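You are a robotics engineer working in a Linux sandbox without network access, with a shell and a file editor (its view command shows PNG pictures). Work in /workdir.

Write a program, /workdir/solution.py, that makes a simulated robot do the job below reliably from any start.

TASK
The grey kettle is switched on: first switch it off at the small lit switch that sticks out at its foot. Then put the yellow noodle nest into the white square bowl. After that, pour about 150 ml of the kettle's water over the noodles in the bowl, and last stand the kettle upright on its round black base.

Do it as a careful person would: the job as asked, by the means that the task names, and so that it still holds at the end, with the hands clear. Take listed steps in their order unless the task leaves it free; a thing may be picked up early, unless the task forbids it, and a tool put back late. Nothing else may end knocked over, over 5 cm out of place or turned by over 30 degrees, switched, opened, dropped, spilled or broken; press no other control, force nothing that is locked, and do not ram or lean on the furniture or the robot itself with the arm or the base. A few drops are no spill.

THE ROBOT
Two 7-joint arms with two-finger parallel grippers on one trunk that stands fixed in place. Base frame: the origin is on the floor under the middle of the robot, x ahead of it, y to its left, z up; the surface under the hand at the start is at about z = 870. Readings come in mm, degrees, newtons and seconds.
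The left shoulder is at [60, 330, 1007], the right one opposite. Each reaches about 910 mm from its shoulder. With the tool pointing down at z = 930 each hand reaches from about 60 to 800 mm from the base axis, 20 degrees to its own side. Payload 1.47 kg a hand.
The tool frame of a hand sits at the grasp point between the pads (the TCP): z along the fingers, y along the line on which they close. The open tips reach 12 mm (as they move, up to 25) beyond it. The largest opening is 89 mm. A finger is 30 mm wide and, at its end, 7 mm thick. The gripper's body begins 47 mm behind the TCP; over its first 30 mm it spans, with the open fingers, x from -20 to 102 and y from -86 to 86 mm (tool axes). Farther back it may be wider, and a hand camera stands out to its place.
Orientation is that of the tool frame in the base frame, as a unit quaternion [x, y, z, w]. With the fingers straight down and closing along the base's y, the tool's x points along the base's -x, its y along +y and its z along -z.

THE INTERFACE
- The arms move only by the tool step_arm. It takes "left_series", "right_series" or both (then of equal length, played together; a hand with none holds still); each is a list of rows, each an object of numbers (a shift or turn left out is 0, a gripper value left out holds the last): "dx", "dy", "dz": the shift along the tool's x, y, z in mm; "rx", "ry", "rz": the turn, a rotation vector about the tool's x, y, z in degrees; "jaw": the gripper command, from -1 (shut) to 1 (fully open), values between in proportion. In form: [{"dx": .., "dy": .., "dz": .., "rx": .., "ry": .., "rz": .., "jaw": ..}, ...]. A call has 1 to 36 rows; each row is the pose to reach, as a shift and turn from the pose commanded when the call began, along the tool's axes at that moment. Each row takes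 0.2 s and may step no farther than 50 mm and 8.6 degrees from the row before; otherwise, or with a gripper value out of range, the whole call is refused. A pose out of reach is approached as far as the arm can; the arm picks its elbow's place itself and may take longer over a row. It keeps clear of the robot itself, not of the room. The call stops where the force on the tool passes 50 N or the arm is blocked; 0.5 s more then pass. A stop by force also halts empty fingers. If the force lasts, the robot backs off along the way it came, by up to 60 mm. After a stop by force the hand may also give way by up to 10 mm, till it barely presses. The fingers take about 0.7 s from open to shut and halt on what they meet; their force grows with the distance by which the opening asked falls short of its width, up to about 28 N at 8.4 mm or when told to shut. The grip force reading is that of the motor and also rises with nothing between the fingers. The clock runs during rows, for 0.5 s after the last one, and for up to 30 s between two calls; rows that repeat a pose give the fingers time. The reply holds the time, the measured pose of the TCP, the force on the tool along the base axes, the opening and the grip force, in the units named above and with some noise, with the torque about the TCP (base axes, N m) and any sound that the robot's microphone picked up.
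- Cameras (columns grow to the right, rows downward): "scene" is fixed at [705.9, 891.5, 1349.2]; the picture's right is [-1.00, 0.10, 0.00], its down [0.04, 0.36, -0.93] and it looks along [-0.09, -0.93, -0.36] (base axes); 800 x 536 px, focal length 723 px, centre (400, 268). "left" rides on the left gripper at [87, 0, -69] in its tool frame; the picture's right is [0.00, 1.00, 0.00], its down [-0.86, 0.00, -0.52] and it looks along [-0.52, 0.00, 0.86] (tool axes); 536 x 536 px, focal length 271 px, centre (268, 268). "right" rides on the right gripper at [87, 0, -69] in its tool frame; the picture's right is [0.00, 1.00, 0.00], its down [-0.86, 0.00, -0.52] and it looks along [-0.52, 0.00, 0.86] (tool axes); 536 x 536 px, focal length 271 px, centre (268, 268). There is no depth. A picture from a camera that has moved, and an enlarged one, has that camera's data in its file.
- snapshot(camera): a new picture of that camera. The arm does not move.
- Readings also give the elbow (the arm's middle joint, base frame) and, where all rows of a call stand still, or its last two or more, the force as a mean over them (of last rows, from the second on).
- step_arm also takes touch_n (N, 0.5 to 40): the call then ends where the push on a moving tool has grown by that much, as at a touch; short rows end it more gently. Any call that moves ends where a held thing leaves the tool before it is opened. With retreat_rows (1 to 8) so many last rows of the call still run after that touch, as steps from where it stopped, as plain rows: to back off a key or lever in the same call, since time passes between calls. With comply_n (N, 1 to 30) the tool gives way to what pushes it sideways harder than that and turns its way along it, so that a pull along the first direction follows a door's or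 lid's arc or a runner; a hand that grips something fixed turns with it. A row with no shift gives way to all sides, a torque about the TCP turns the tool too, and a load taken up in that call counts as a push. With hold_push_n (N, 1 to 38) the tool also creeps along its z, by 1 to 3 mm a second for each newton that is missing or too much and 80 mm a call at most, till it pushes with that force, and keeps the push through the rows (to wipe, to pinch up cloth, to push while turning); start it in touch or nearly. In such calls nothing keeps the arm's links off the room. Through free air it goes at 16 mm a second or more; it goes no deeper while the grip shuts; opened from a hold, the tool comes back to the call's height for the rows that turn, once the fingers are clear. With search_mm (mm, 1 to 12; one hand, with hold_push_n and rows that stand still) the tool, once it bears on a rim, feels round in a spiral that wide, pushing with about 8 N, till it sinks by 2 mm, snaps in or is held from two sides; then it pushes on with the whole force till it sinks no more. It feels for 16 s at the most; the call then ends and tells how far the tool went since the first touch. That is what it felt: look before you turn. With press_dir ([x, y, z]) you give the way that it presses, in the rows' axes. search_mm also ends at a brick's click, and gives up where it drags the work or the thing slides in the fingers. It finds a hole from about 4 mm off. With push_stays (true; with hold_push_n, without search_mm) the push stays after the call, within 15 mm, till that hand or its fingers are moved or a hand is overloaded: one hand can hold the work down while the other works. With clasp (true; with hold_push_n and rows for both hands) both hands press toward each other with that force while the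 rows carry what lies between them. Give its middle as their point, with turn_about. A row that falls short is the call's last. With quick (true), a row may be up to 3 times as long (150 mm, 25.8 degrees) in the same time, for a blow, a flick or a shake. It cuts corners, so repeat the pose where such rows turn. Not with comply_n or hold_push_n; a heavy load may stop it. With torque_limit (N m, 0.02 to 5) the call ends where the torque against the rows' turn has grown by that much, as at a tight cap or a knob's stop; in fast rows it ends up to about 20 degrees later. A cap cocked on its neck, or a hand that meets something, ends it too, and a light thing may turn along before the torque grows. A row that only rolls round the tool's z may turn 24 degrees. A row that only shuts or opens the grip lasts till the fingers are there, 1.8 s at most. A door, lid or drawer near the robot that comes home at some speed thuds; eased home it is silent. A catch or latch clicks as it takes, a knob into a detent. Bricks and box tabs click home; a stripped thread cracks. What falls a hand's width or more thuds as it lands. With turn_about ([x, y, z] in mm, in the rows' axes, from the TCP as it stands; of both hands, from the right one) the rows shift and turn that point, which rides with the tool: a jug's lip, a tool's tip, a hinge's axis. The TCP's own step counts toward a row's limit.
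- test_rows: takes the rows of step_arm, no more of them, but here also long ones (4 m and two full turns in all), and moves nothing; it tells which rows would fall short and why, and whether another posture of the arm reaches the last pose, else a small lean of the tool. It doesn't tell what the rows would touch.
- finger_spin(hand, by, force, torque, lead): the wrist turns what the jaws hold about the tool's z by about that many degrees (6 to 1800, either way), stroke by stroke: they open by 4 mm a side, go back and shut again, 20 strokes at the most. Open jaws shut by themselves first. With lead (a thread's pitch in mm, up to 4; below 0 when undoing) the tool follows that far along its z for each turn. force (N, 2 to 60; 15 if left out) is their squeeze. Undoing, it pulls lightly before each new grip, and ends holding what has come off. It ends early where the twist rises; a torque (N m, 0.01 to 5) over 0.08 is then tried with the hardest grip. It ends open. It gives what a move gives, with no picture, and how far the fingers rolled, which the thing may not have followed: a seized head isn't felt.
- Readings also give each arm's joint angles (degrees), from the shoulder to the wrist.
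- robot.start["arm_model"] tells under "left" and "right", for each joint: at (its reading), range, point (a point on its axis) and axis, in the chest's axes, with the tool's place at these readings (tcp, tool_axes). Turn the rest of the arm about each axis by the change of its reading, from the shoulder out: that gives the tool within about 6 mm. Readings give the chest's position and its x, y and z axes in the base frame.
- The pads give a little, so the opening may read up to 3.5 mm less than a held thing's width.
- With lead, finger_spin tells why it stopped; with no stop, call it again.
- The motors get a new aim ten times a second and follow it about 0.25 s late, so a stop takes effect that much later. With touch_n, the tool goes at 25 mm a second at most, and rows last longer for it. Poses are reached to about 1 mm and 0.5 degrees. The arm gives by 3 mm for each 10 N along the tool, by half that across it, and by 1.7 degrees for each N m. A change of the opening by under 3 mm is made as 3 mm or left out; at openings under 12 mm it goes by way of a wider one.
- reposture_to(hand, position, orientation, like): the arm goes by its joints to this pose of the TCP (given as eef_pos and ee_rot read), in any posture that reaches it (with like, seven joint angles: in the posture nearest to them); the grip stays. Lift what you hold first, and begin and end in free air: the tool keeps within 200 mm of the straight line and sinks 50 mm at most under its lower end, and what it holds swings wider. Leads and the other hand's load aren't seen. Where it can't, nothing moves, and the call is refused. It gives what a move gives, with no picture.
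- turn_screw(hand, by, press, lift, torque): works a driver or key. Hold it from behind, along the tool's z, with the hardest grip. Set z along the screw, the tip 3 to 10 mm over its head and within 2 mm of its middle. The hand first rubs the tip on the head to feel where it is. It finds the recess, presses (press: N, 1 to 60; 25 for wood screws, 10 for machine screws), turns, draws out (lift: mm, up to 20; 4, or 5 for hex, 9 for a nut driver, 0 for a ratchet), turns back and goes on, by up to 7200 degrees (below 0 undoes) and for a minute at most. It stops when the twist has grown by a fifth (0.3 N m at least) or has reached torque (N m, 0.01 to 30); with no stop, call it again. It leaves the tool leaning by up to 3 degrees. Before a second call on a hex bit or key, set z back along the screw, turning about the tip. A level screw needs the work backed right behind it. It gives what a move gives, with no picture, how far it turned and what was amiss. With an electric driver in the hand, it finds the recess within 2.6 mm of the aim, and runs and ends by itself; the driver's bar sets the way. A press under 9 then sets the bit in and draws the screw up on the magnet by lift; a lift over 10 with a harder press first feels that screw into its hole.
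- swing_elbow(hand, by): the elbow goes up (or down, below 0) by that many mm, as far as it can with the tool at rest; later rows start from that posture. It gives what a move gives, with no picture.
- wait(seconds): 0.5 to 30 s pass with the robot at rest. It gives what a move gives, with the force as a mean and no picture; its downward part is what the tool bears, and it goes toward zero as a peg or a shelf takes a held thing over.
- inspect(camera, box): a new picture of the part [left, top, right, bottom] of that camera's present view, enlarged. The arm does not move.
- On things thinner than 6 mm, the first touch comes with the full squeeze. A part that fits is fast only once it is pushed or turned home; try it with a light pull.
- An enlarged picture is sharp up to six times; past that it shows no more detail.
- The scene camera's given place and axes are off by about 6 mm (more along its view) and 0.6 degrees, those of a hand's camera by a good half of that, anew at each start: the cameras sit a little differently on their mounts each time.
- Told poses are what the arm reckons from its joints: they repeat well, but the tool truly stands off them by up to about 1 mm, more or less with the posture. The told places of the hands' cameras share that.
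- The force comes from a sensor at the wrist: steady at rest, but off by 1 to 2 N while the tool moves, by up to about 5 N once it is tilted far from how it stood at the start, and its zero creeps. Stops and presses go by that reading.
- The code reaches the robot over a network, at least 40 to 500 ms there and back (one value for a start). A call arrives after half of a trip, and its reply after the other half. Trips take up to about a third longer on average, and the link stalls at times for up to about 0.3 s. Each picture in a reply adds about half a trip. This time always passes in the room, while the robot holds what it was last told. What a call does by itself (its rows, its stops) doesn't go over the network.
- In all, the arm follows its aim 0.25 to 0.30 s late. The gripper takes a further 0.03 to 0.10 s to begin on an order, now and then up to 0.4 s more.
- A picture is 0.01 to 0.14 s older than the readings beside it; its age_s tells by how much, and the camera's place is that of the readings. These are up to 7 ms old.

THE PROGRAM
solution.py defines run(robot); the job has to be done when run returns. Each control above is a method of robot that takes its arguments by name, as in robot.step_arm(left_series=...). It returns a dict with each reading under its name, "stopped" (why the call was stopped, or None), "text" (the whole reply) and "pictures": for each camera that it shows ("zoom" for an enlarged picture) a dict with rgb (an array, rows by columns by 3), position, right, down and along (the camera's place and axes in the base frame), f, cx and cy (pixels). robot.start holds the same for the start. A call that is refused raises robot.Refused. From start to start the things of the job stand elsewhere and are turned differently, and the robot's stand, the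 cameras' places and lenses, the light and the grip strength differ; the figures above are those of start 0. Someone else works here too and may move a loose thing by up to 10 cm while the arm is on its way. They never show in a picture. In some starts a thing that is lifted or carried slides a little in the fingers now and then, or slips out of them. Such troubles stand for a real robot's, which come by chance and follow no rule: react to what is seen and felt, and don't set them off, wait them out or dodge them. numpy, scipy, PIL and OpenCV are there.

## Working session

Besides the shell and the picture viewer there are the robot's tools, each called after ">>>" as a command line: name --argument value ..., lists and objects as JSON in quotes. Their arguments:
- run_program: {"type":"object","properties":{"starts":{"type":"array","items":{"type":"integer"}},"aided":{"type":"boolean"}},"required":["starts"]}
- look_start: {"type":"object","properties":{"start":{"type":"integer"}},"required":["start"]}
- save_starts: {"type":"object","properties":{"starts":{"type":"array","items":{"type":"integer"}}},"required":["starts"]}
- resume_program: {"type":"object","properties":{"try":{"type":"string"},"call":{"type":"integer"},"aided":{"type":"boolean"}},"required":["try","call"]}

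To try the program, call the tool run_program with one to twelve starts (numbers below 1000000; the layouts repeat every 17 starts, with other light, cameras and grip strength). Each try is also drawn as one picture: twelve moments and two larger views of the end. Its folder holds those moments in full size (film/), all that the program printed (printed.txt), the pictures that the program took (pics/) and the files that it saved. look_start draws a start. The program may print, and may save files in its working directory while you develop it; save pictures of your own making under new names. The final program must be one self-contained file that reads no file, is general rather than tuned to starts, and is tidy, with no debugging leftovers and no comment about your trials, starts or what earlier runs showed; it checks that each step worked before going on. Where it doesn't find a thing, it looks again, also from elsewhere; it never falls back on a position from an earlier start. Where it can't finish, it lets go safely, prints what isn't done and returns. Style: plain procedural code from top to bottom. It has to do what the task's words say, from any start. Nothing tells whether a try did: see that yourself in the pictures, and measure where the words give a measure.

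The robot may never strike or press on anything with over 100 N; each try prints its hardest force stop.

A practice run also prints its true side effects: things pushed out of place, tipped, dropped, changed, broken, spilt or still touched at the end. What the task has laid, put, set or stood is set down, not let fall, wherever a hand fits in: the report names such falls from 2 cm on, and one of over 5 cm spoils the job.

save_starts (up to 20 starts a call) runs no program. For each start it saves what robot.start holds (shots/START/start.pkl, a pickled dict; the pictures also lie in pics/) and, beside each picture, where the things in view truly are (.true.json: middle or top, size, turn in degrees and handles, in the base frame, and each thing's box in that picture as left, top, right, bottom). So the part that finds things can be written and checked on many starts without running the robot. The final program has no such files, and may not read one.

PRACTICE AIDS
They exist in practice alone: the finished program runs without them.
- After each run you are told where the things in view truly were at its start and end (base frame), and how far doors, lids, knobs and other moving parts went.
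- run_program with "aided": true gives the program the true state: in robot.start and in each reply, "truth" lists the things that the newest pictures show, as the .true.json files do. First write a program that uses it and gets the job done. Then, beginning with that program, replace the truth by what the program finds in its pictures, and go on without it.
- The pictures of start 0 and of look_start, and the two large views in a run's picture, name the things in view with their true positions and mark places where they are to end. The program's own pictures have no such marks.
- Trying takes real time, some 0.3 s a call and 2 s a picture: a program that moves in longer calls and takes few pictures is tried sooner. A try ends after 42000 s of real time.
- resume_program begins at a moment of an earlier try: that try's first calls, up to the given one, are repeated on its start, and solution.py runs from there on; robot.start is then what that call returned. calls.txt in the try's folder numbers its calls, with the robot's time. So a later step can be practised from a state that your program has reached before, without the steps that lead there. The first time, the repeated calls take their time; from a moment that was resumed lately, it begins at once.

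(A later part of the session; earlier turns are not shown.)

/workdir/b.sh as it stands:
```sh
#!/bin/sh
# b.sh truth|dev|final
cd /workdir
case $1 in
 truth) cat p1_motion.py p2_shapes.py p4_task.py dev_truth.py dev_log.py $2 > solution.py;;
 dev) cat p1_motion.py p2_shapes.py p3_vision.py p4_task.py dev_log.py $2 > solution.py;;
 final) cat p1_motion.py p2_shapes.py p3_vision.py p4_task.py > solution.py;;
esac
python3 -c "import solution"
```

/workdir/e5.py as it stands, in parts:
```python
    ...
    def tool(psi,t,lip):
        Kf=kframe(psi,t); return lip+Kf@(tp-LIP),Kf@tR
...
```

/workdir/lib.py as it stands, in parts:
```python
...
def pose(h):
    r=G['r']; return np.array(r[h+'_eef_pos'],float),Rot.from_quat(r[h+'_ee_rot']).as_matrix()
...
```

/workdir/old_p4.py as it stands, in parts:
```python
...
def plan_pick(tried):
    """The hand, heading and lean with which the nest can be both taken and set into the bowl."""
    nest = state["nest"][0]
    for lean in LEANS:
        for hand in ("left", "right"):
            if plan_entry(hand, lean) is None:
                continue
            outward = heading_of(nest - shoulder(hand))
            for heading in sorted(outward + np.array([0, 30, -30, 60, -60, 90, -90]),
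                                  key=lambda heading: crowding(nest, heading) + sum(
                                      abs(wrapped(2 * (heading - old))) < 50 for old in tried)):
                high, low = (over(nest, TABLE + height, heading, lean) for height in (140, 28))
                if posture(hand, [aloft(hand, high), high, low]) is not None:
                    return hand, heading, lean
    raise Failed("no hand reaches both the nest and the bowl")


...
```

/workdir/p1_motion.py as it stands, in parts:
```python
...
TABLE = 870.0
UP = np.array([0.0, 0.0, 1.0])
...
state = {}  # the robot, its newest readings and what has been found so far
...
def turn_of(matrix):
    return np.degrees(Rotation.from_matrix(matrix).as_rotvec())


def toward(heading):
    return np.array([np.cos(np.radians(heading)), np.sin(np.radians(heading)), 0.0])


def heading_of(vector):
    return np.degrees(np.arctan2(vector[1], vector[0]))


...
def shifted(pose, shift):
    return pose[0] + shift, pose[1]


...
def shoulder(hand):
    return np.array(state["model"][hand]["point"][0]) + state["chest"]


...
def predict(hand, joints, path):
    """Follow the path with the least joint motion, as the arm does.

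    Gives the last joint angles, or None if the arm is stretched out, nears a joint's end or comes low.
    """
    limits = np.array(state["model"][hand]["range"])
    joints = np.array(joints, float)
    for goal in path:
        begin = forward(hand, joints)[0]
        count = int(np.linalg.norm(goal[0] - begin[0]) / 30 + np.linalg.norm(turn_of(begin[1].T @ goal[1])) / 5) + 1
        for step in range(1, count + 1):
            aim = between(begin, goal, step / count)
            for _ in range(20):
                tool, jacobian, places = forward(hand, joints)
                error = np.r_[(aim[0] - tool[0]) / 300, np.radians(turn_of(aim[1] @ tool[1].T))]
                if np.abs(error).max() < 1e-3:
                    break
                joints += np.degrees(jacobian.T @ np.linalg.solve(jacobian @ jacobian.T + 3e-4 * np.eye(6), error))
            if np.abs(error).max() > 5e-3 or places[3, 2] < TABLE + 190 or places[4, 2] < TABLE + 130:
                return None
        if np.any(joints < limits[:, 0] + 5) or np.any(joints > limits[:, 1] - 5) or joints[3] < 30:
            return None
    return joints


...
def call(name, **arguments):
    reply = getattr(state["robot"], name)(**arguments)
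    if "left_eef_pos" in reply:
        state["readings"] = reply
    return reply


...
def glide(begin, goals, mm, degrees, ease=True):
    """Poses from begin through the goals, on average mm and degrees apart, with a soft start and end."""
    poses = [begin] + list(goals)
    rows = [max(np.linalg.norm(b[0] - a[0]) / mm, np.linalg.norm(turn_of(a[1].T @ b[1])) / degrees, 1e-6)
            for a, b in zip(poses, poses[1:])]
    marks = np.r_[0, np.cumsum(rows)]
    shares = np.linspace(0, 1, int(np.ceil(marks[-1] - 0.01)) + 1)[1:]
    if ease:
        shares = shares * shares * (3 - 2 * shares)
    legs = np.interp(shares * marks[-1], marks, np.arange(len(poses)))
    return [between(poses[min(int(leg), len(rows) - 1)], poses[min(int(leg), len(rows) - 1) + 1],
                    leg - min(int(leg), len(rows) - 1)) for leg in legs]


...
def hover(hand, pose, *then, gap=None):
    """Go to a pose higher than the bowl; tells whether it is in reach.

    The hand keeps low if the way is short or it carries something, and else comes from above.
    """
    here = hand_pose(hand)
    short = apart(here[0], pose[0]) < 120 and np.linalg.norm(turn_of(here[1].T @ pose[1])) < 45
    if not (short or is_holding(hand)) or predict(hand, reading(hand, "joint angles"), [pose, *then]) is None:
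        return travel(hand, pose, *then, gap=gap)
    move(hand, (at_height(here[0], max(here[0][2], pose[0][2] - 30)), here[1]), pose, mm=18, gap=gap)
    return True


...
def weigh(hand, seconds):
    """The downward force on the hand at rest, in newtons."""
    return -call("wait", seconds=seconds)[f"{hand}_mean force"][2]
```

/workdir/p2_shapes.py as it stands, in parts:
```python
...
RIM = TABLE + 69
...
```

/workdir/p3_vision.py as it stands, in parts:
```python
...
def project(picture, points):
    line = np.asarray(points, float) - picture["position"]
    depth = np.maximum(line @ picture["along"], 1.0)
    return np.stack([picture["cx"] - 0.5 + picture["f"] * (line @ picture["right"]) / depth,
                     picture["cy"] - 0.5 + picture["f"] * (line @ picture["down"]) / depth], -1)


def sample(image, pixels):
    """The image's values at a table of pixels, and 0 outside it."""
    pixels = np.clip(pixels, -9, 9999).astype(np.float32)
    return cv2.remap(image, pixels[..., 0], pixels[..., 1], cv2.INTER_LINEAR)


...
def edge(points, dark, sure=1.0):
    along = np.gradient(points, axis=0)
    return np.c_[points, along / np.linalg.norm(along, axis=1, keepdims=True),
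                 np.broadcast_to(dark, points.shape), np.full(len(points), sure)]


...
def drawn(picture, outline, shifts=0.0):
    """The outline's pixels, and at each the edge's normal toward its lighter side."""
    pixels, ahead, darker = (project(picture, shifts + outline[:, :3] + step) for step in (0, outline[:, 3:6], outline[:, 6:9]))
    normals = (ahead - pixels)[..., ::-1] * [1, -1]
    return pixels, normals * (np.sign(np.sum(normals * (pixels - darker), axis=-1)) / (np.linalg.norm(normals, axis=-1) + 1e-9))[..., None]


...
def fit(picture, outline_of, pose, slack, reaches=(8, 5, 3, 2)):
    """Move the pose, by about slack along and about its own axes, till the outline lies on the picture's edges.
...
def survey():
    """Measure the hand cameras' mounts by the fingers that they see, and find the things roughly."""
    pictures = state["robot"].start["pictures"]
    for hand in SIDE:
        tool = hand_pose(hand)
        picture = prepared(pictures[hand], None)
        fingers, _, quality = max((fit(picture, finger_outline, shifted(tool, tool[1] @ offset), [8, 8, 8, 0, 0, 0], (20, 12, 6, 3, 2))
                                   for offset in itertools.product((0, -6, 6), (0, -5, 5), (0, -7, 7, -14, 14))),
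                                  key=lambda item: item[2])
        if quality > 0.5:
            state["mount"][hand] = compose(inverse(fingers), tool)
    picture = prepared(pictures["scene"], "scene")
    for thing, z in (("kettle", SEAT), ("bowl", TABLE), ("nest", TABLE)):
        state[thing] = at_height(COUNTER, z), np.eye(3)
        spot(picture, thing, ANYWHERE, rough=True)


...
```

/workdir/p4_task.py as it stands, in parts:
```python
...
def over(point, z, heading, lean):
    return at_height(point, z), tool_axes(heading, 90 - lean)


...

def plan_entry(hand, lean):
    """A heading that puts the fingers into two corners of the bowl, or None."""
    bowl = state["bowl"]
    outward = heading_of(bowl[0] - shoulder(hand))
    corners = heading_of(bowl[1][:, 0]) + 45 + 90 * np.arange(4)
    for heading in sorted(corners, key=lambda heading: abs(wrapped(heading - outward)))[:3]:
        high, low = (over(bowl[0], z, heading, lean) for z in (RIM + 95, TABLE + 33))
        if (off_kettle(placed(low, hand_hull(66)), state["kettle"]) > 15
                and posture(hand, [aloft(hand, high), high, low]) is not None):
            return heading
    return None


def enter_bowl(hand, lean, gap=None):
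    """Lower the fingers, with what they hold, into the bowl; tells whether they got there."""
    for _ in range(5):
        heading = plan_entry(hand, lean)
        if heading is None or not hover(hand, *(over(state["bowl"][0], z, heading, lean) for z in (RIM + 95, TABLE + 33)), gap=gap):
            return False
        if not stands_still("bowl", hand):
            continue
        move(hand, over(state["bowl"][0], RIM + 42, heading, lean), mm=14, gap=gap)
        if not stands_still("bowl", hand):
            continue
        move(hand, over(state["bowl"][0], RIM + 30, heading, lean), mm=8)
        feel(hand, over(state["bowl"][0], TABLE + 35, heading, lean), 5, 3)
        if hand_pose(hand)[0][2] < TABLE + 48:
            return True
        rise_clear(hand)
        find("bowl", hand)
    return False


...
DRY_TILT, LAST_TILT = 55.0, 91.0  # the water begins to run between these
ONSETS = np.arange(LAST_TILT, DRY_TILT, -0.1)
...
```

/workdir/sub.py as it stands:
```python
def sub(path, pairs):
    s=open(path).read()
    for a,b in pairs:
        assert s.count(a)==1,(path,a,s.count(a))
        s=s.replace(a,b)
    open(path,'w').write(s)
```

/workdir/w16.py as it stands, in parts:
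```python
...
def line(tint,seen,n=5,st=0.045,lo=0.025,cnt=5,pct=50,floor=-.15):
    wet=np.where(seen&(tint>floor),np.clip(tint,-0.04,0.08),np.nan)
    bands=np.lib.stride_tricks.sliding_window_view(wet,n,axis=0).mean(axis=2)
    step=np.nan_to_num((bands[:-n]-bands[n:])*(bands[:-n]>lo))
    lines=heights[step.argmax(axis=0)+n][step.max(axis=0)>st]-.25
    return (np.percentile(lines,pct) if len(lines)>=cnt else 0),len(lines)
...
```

```bash
cd /workdir && grep -h "held thing left" runs/022_start27/dev.txt runs/024_start57/dev.txt | cut -c1-260; for d in runs/02[2-6]_*; do echo -n "$(basename $d):$(grep -c 'set_gap<<genexpr>' $d/dev.txt) "; done; echo; cat dev_log.py; cat x_dry.py
```

```text
 55 107.5 [138] follow<move<travel r p=[ 340.4   53.5 1110.3] F=[0.  0.1 0.1] T=[-1 -1  0] gap=58.4/0 q=44,0,9,94,0,86,0 heard: thud stopped in row 4 (right hand): the held thing left the tool; the commanded pose is now the measured one
 69 127.3 [160] follow<move<travel r p=[ 335.3   43.  1109.5] F=[-0.1  0.5 -0.5] T=[-7 -2 -1] gap=58.4/0 q=42,-2,11,96,0,86,0 heard: thud stopped in row 4 (right hand): the held thing left the tool; the commanded pose is now the measured one
 30  62.6 [92] follow<move<hover l p=[ 326.7   99.2 1033.5] F=[ 0.1  0.2 -0.3] T=[-5  0 -1] gap=58.1/0 q=39,-31,1,137,2,67,-6 heard: thud stopped in row 9 (left hand): the held thing left the tool; the commanded pose is now the measured one
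022_start17:1 022_start18:1 022_start19:0 022_start21:1 022_start22:1 022_start23:1 022_start24:3 022_start27:3 022_start31:3 022_start32:1 022_start33:1 022_start46:1 023_start34:1 023_start35:1 023_start36:1 023_start39:1 023_start41:1 023_start44:1 023_start47:1 023_start48:1 023_start49:1 023_start50:1 023_start55:1 023_start59:1 024_start51:1 024_start52:1 024_start54:1 024_start57:2 024_start58:1 024_start60:1 024_start62:1 024_start64:1 024_start65:1 024_start67:1 024_start72:1 024_start76:1 025_start72:1 025_start77:1 025_start78:1 025_start79:1 025_start80:1 025_start81:1 025_start82:1 025_start83:1 025_start84:1 025_start85:2 025_start86:1 025_start87:1 026_start88:1 026_start89:1 026_start90:1 026_start91:1 026_start92:1 026_start93:1 026_start94:1 026_start95:1 026_start96:1 026_start97:3 026_start98:1 026_start99:1 


# ================================================================ DEV: logging
import pickle, sys, time
np.set_printoptions(precision=1, suppress=True, linewidth=200)
T0 = time.time()
DEV = dict(T={}, log=[], n=0, last={}, lines=[])


def dlog(*a):
    DEV["lines"].append(" ".join(str(x) for x in a))


def true_pose(thing):
    T = DEV["T"]
    if thing == "kettle":
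        k, s = T["kettle"], T["kettle switch"]
        A = [[31.5, 0, 98], [125.3, 0, 113], [36.5, -63.2, 22]]
        B = [k["centre"], k["handles"][0], s["pivot"]]
        if "kettle lid" in T:
            A += [[60, 0, 195]]; B += [T["kettle lid"]["pivot"]]
        A, B = np.array(A), np.array(B, float)
        R = Rotation.align_vectors(np.r_[B - B.mean(0), [np.array(s["axis"]) * 80]], np.r_[A - A.mean(0), [[69.3, 40, 0]]])[0].as_matrix()
        if k["tilt"] == 0 and k["foot_top_z"][0] < SEAT + 2:
            return at_height(np.array(k["centre"]) - 31.5 * toward(k["yaw"]), SEAT), turn(UP * k["yaw"])
        return B.mean(0) - R @ A.mean(0) - [1.0, 0.7, 1.7], R
    t = T[{"bowl": "square bowl", "nest": "noodle nest", "base": "kettle base" if "kettle base" in T else "kettle"}[thing]]
    c = np.array(t["centre"]) - (31.5 * toward(t["yaw"]) if t["name"] == "kettle" else 0)
    return at_height(c, TABLE), turn(UP * t["yaw"])


def dev_note(reply):
    for t in reply.get("truth", []):
        if "centre" not in t: continue
        DEV["T"][t["name"]] = t
        key = np.r_[t["centre"], t.get("now", 0), t.get("tilt", 0)]
        old = DEV["last"].get(t["name"])
        held = "held" in state and t["name"].startswith("kettle") and "base" not in t["name"]
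        if old is None: DEV["last"][t["name"]] = key
        elif np.abs(key - old).max() > 1.5 and not (held and t["name"] != "kettle lid") and not (held and abs(key[3] - old[3]) < 1.5):
            dlog("      ~", t["name"], key, t.get("yaw", ""))
            DEV["last"][t["name"]] = key


plain_call = call


def call(name, **a):
    who = [f.f_code.co_name for f in (sys._getframe(k) for k in range(1, 5))]
    try:
        r = plain_call(name, **a)
    except state["robot"].Refused as e:
        dlog("REFUSED", name, e); raise
    DEV["n"] += 1
    if name in ("snapshot", "inspect"):
        dlog(f"{DEV['n']:3d} {name} {a['camera']} {who[1:3]}")
        dev_note(r)
        DEV["log"].append(dict(camera=a["camera"], who=who, T=dict(DEV["T"]), seen=[t["name"] for t in r.get("truth", [])], held=state.get("held"),
                               belief={k: state.get(k) for k in ("kettle", "bowl", "nest", "base")},
                               readings={k: v for k, v in state["readings"].items() if k.startswith(("left_", "right_"))}))
        return r
    h = a.get("hand") or ("left" if "left_series" in a else "right")
    p, R = hand_pose(h)
    notes = [l for l in r["text"].split("\n") if not l.startswith(("left_", "right_", "time_s", "chest", "right joints", "left joints"))]
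    extra = ""
    if "held" in state and h == "right" and "kettle" in DEV["T"]:
        for t in r.get("truth", []):
            if "centre" in t: DEV["T"][t["name"]] = t
        d = compose(inverse(kettle_now()), true_pose("kettle"))
        extra = f" slip={d[0]}{turn_of(d[1])}"
    dlog(f"{DEV['n']:3d} {r['time_s']:5.1f} [{time.time() - T0:.0f}] {'<'.join(who[1:])} {h[0]} p={p} F={np.array(r.get(h + '_mean force', r[h + '_contact_force']))} T={np.round(np.array(r[h + '_torque']) * 100).astype(int)} gap={r[h + '_finger_gap']}/{r[h + '_grasp_force']:.0f}"
          f" q={','.join(str(round(v)) for v in r[h + '_joint angles'])}{extra}", *[n[:110] for n in notes])
    dev_note(r)
    return r


plain_spot = spot


def spot(picture, thing, *a, **k):
    global match
    plain, got = match, []
    match = lambda *b: got.append(plain(*b)) or got[-1]
    try:
        ok = plain_spot(picture, thing, *a, **k)
    finally:
        match = plain
    e = ""
    try:
        t = true_pose(thing)
        d = wrapped(heading_of(state[thing][1][:, 0]) - heading_of(t[1][:, 0]))
        e = np.r_[(state[thing][0] - t[0])[:2], d if thing == "kettle" else (d + 45) % 90 - 45 if thing == "bowl" else 0]
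    except KeyError:
        pass
    dlog("      SPOT", thing, ok, state[thing][0][:2].round(), "err", e, " ".join(f"{s:.2f}/{q:.2f}{'*' if apart(p[0], state[thing][0]) < 5 else ''}" for p, s, q in got))
    return ok


plain_check_grip = check_grip


def check_grip():
    before = kettle_now()
    plain_check_grip()
    d = compose(inverse(before), kettle_now())
    e = compose(inverse(true_pose("kettle")), kettle_now()) if "kettle" in DEV["T"] else d
    dlog("      GRIP change", d[0], turn_of(d[1]), "err", e[0], turn_of(e[1]))


plain_run = run


def run(robot):
    state["robot"] = robot
    dev_note(robot.start)
    t0 = time.process_time()
    try:
        plain_run(robot)
    finally:
        print("cpu", round(time.process_time() - t0, 1))
        open("dev.txt", "w").write("\n".join(DEV["lines"]) + "\n")
        pickle.dump(dict(log=DEV["log"], start={k: v for k, v in robot.start.items() if k != "pictures"}), open("log.pkl", "wb"))


def pour_enough(flow, heading):
    g = measure_flow(flow)
    dlog("WATER", g, (placed(true_pose("kettle"), LIP) - placed(pouring_pose(heading, DRY_TILT), LIP)).round())
    return g is not None
```

View /workdir/runs/026_start97/film.png

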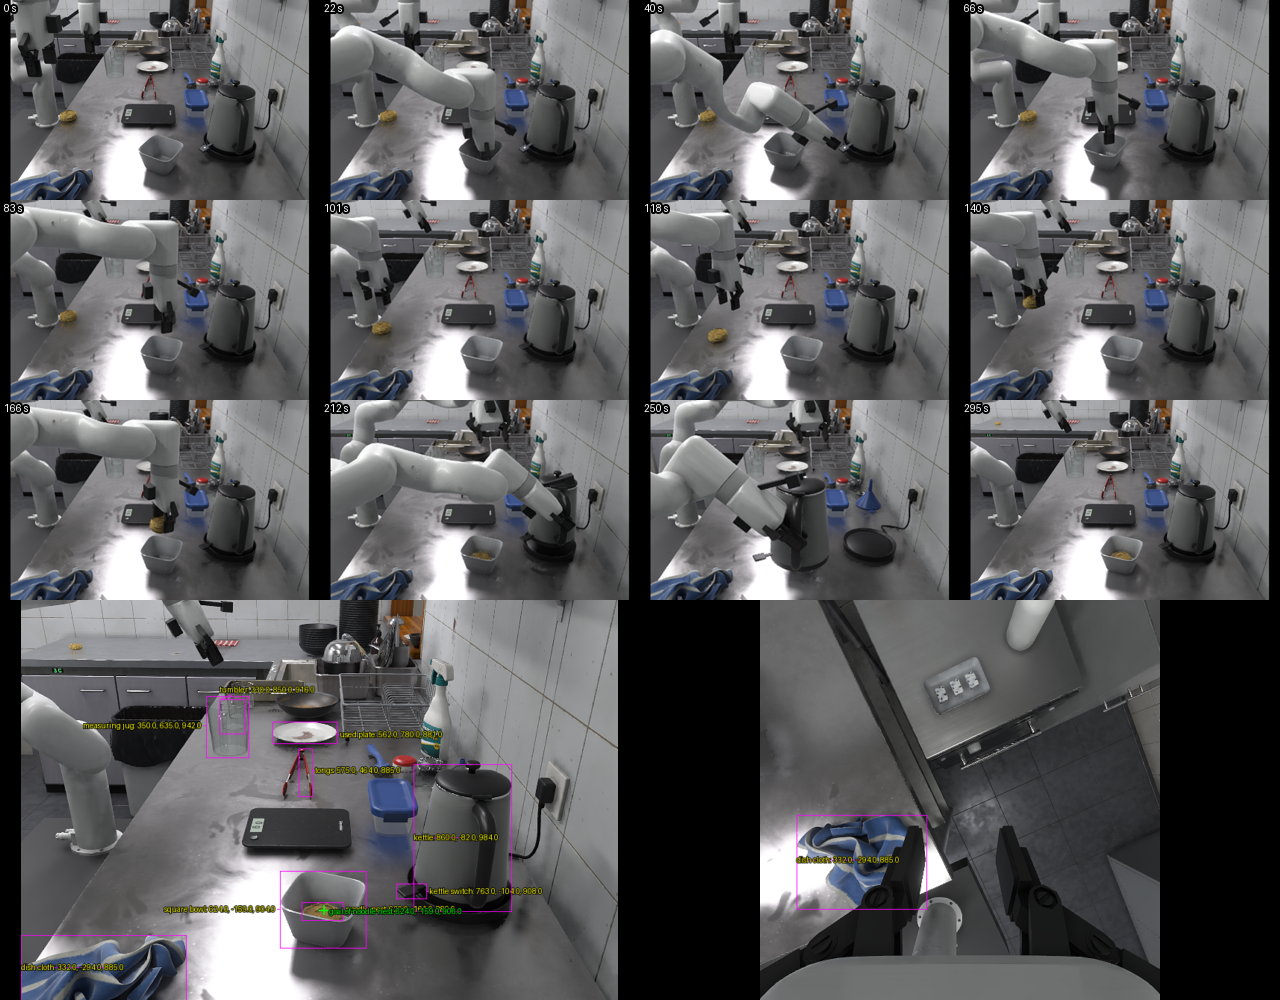

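```bash
cd /workdir && cp p?_*.py bak/ && python3 - <<'EOF'
from sub import sub
sub('p3_vision.py', [
('''    pixels, ahead, darker = (project(picture, shifts + outline[:, :3] + step) for step in (0, outline[:, 3:6], outline[:, 6:9]))
    normals = (ahead - pixels)[..., ::-1] * [1, -1]
    return pixels, normals * (np.sign(np.sum(normals * (pixels - darker), axis=-1)) / (np.linalg.norm(normals, axis=-1) + 1e-9))[..., None]
''','''    places = shifts + outline[:, :3]
    pixels, ahead, darker = (project(picture, places + step) for step in (0, outline[:, 3:6], outline[:, 6:9]))
    normals = (ahead - pixels)[..., ::-1] * [1, -1]
    sides = np.sign(np.sum(normals * (pixels - darker), axis=-1))
    return pixels, normals * (sides / (np.linalg.norm(normals, axis=-1) + 1e-9))[..., None]
'''),
('''        fingers, _, quality = max((fit(picture, finger_outline, shifted(tool, tool[1] @ offset), [8, 8, 8, 0, 0, 0], (20, 12, 6, 3, 2))
                                   for offset in itertools.product((0, -6, 6), (0, -5, 5), (0, -7, 7, -14, 14))),
                                  key=lambda item: item[2])
''','''        fits = [fit(picture, finger_outline, shifted(tool, tool[1] @ offset), [8, 8, 8, 0, 0, 0], (20, 12, 6, 3, 2))
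                for offset in itertools.product((0, -6, 6), (0, -5, 5), (0, -7, 7, -14, 14))]
        fingers, _, quality = max(fits, key=lambda item: item[2])
'''),
])
sub('p4_task.py', [
('''        if heading is None or not hover(hand, *(over(state["bowl"][0], z, heading, lean) for z in (RIM + 95, TABLE + 33)), gap=gap):
            return False
''','''        if heading is None or not hover(hand, *way_into_bowl(heading, lean), gap=gap):
            return False
'''),
('''        high, low = (over(bowl[0], z, heading, lean) for z in (RIM + 95, TABLE + 33))
''','''        high, low = way_into_bowl(heading, lean)
'''),
('''def plan_entry(hand, lean):
''','''def way_into_bowl(heading, lean):
    return [over(state["bowl"][0], z, heading, lean) for z in (RIM + 95, TABLE + 33)]


def plan_entry(hand, lean):
'''),
])
EOF
./b.sh final; awk 'length>120 {print FILENAME":"FNR": "length}' p1_motion.py p2_shapes.py p3_vision.py p4_task.py; python3 -m pyflakes solution.py 2>&1 | head
```

```text
p1_motion.py:189: 123
p1_motion.py:214: 124
p3_vision.py:60: 125
p3_vision.py:131: 123
p3_vision.py:149: 121
p3_vision.py:203: 126
p3_vision.py:207: 122
p3_vision.py:214: 121
p3_vision.py:283: 125
p4_task.py:171: 121
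p4_task.py:512: 122
python3.13: No module named pyflakes
```

```bash
cd /workdir && awk 'length>120 {print FILENAME":"FNR":"; print}' p1_motion.py p2_shapes.py p3_vision.py p4_task.py
```

```text
p1_motion.py:189:
    if all(np.linalg.norm(goal[0] - here[0]) < 1.5 and np.linalg.norm(turn_of(here[1].T @ goal[1])) < 1 for goal in goals):
p1_motion.py:214:
    return shifted(pose, UP * rise - toward(heading_of(line)) * rise * np.interp(np.hypot(*line[:2]), [400, 600], [0, 0.5]))
p3_vision.py:60:
    pixels = project(dict(position=eye, right=axes[:, 1], down=-axes[:, 0], along=axes[:, 2], f=271, cx=268, cy=268), points)
p3_vision.py:131:
    for begin, end, radius, count in (([72, 0, 178.5], [98, 0, 178.5], 11.5, 6), ([122.5, 0, 145], [126.8, 0, 65], 11, 18),
p3_vision.py:149:
    spout = np.c_[-np.interp(np.abs(across), [0, 8, 16, 23, 32, 41], [80, 77, 70, 60, 50, 43]), across, np.full(25, 195)]
p3_vision.py:203:
    """For each visible point of the outline: its place, the best edge pixel within reach, the normal, and if there is one."""
p3_vision.py:207:
    profiles = np.array([sample(picture["light"], lines + normals[:, None, ::-1] * [step, -step]) for step in (-2, 0, 2)])
p3_vision.py:214:
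    shift = offsets[3 + best] + np.clip(0.25 * (after - before) / np.maximum(2 * at - before - after, 1e-6), -0.25, 0.25)
p3_vision.py:283:
    colours = sample(picture["rgb"], pixels)[sample(picture["open"], pixels) > 0.99] / np.median(picture["rgb"], axis=(0, 1))
p4_task.py:171:
        for heading in sorted(heading_of(nest - shoulder(hand)) + np.array([0, 30, -30, 60, -60, 90, -90]), key=trouble):
p4_task.py:512:
    flow = dict(water=np.zeros_like(ONSETS), misfit=np.zeros_like(ONSETS), weighings=[], time=0, tilt=0, reached=DRY_TILT)
```

```bash
cd /workdir && python3 - <<'EOF'
from sub import sub
sub('p1_motion.py', [
('''    if all(np.linalg.norm(goal[0] - here[0]) < 1.5 and np.linalg.norm(turn_of(here[1].T @ goal[1])) < 1 for goal in goals):
''','''    if all(np.linalg.norm(place - here[0]) < 1.5 and angle_between(here[1], axes) < 1 for place, axes in goals):
'''),
('''    return shifted(pose, UP * rise - toward(heading_of(line)) * rise * np.interp(np.hypot(*line[:2]), [400, 600], [0, 0.5]))
''','''    drawn_in = rise * np.interp(np.hypot(*line[:2]), [400, 600], [0, 0.5])
    return shifted(pose, UP * rise - toward(heading_of(line)) * drawn_in)
'''),
('''def toward(heading):
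''','''def angle_between(a, b):
    return float(np.linalg.norm(turn_of(a.T @ b)))


def toward(heading):
'''),
('''np.linalg.norm(turn_of(begin[1].T @ goal[1])) / 5)''','''angle_between(begin[1], goal[1]) / 5)'''),
('''np.linalg.norm(turn_of(a[1].T @ b[1])) / degrees''','''angle_between(a[1], b[1]) / degrees'''),
('''np.linalg.norm(turn_of(here[1].T @ pose[1])) < 45''','''angle_between(here[1], pose[1]) < 45'''),
('''    return -call("wait", seconds=seconds)[f"{hand}_mean force"][2]

''','''    return -call("wait", seconds=seconds)[f"{hand}_mean force"][2]
'''),
])
sub('p3_vision.py', [
('''    pixels = project(dict(position=eye, right=axes[:, 1], down=-axes[:, 0], along=axes[:, 2], f=271, cx=268, cy=268), points)
''','''    camera = dict(position=eye, right=axes[:, 1], down=-axes[:, 0], along=axes[:, 2], f=271, cx=268, cy=268)
    pixels = project(camera, points)
'''),
('''    for begin, end, radius, count in (([72, 0, 178.5], [98, 0, 178.5], 11.5, 6), ([122.5, 0, 145], [126.8, 0, 65], 11, 18),
''','''    for begin, end, radius, count in (([72, 0, 178.5], [98, 0, 178.5], 11.5, 6),
                                      ([122.5, 0, 145], [126.8, 0, 65], 11, 18),
'''),
('''    spout = np.c_[-np.interp(np.abs(across), [0, 8, 16, 23, 32, 41], [80, 77, 70, 60, 50, 43]), across, np.full(25, 195)]
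''','''    reach = np.interp(np.abs(across), [0, 8, 16, 23, 32, 41], [80, 77, 70, 60, 50, 43])
    spout = np.c_[-reach, across, np.full(25, 195)]
'''),
('''    """For each visible point of the outline: its place, the best edge pixel within reach, the normal, and if there is one."""
''','''    """For each visible outline point: its place, the best edge pixel in reach, the normal, and if there is an edge."""
'''),
('''    profiles = np.array([sample(picture["light"], lines + normals[:, None, ::-1] * [step, -step]) for step in (-2, 0, 2)])
''','''    sideways = normals[:, None, ::-1] * [1, -1]
    profiles = np.array([sample(picture["light"], lines + sideways * step) for step in (-2, 0, 2)])
'''),
('''    shift = offsets[3 + best] + np.clip(0.25 * (after - before) / np.maximum(2 * at - before - after, 1e-6), -0.25, 0.25)
''','''    shift = offsets[3 + best] + 0.25 * np.clip((after - before) / np.maximum(2 * at - before - after, 1e-6), -1, 1)
'''),
('''    colours = sample(picture["rgb"], pixels)[sample(picture["open"], pixels) > 0.99] / np.median(picture["rgb"], axis=(0, 1))
''','''    seen = sample(picture["open"], pixels) > 0.99
    colours = sample(picture["rgb"], pixels)[seen] / np.median(picture["rgb"], axis=(0, 1))
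'''),
])
sub('p4_task.py', [
('''        for heading in sorted(heading_of(nest - shoulder(hand)) + np.array([0, 30, -30, 60, -60, 90, -90]), key=trouble):
''','''        outward = heading_of(nest - shoulder(hand))
        for heading in sorted(outward + np.array([0, 30, -30, 60, -60, 90, -90]), key=trouble):
'''),
('''    flow = dict(water=np.zeros_like(ONSETS), misfit=np.zeros_like(ONSETS), weighings=[], time=0, tilt=0, reached=DRY_TILT)
''','''    flow = dict(water=np.zeros_like(ONSETS), misfit=np.zeros_like(ONSETS), weighings=[],
                time=0, tilt=0, reached=DRY_TILT)
'''),
])
EOF
./b.sh final; awk 'length>120 {print FILENAME":"FNR": "length}' solution.py
python3 - <<'EOF'
import ast,re
src=open('/workdir/solution.py').read()
t=ast.parse(src)
names=[n.name for n in t.body if isinstance(n,(ast.FunctionDef,ast.ClassDef))]
for n in t.body:
    if isinstance(n,ast.Assign):
        for x in ast.walk(n.targets[0]):
            if isinstance(x,ast.Name): names.append(x.id)
for n in names:
    c=len(re.findall(r'\b'+n+r'\b',src))
    if c<2: print('unused',n)
import collections
print([k for k,v in collections.Counter(names).items() if v>1])
print(re.findall(r'\n\n\n\n+',src))
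EOF
./b.sh dev x_dry.py
```

```text
[]
[]
```

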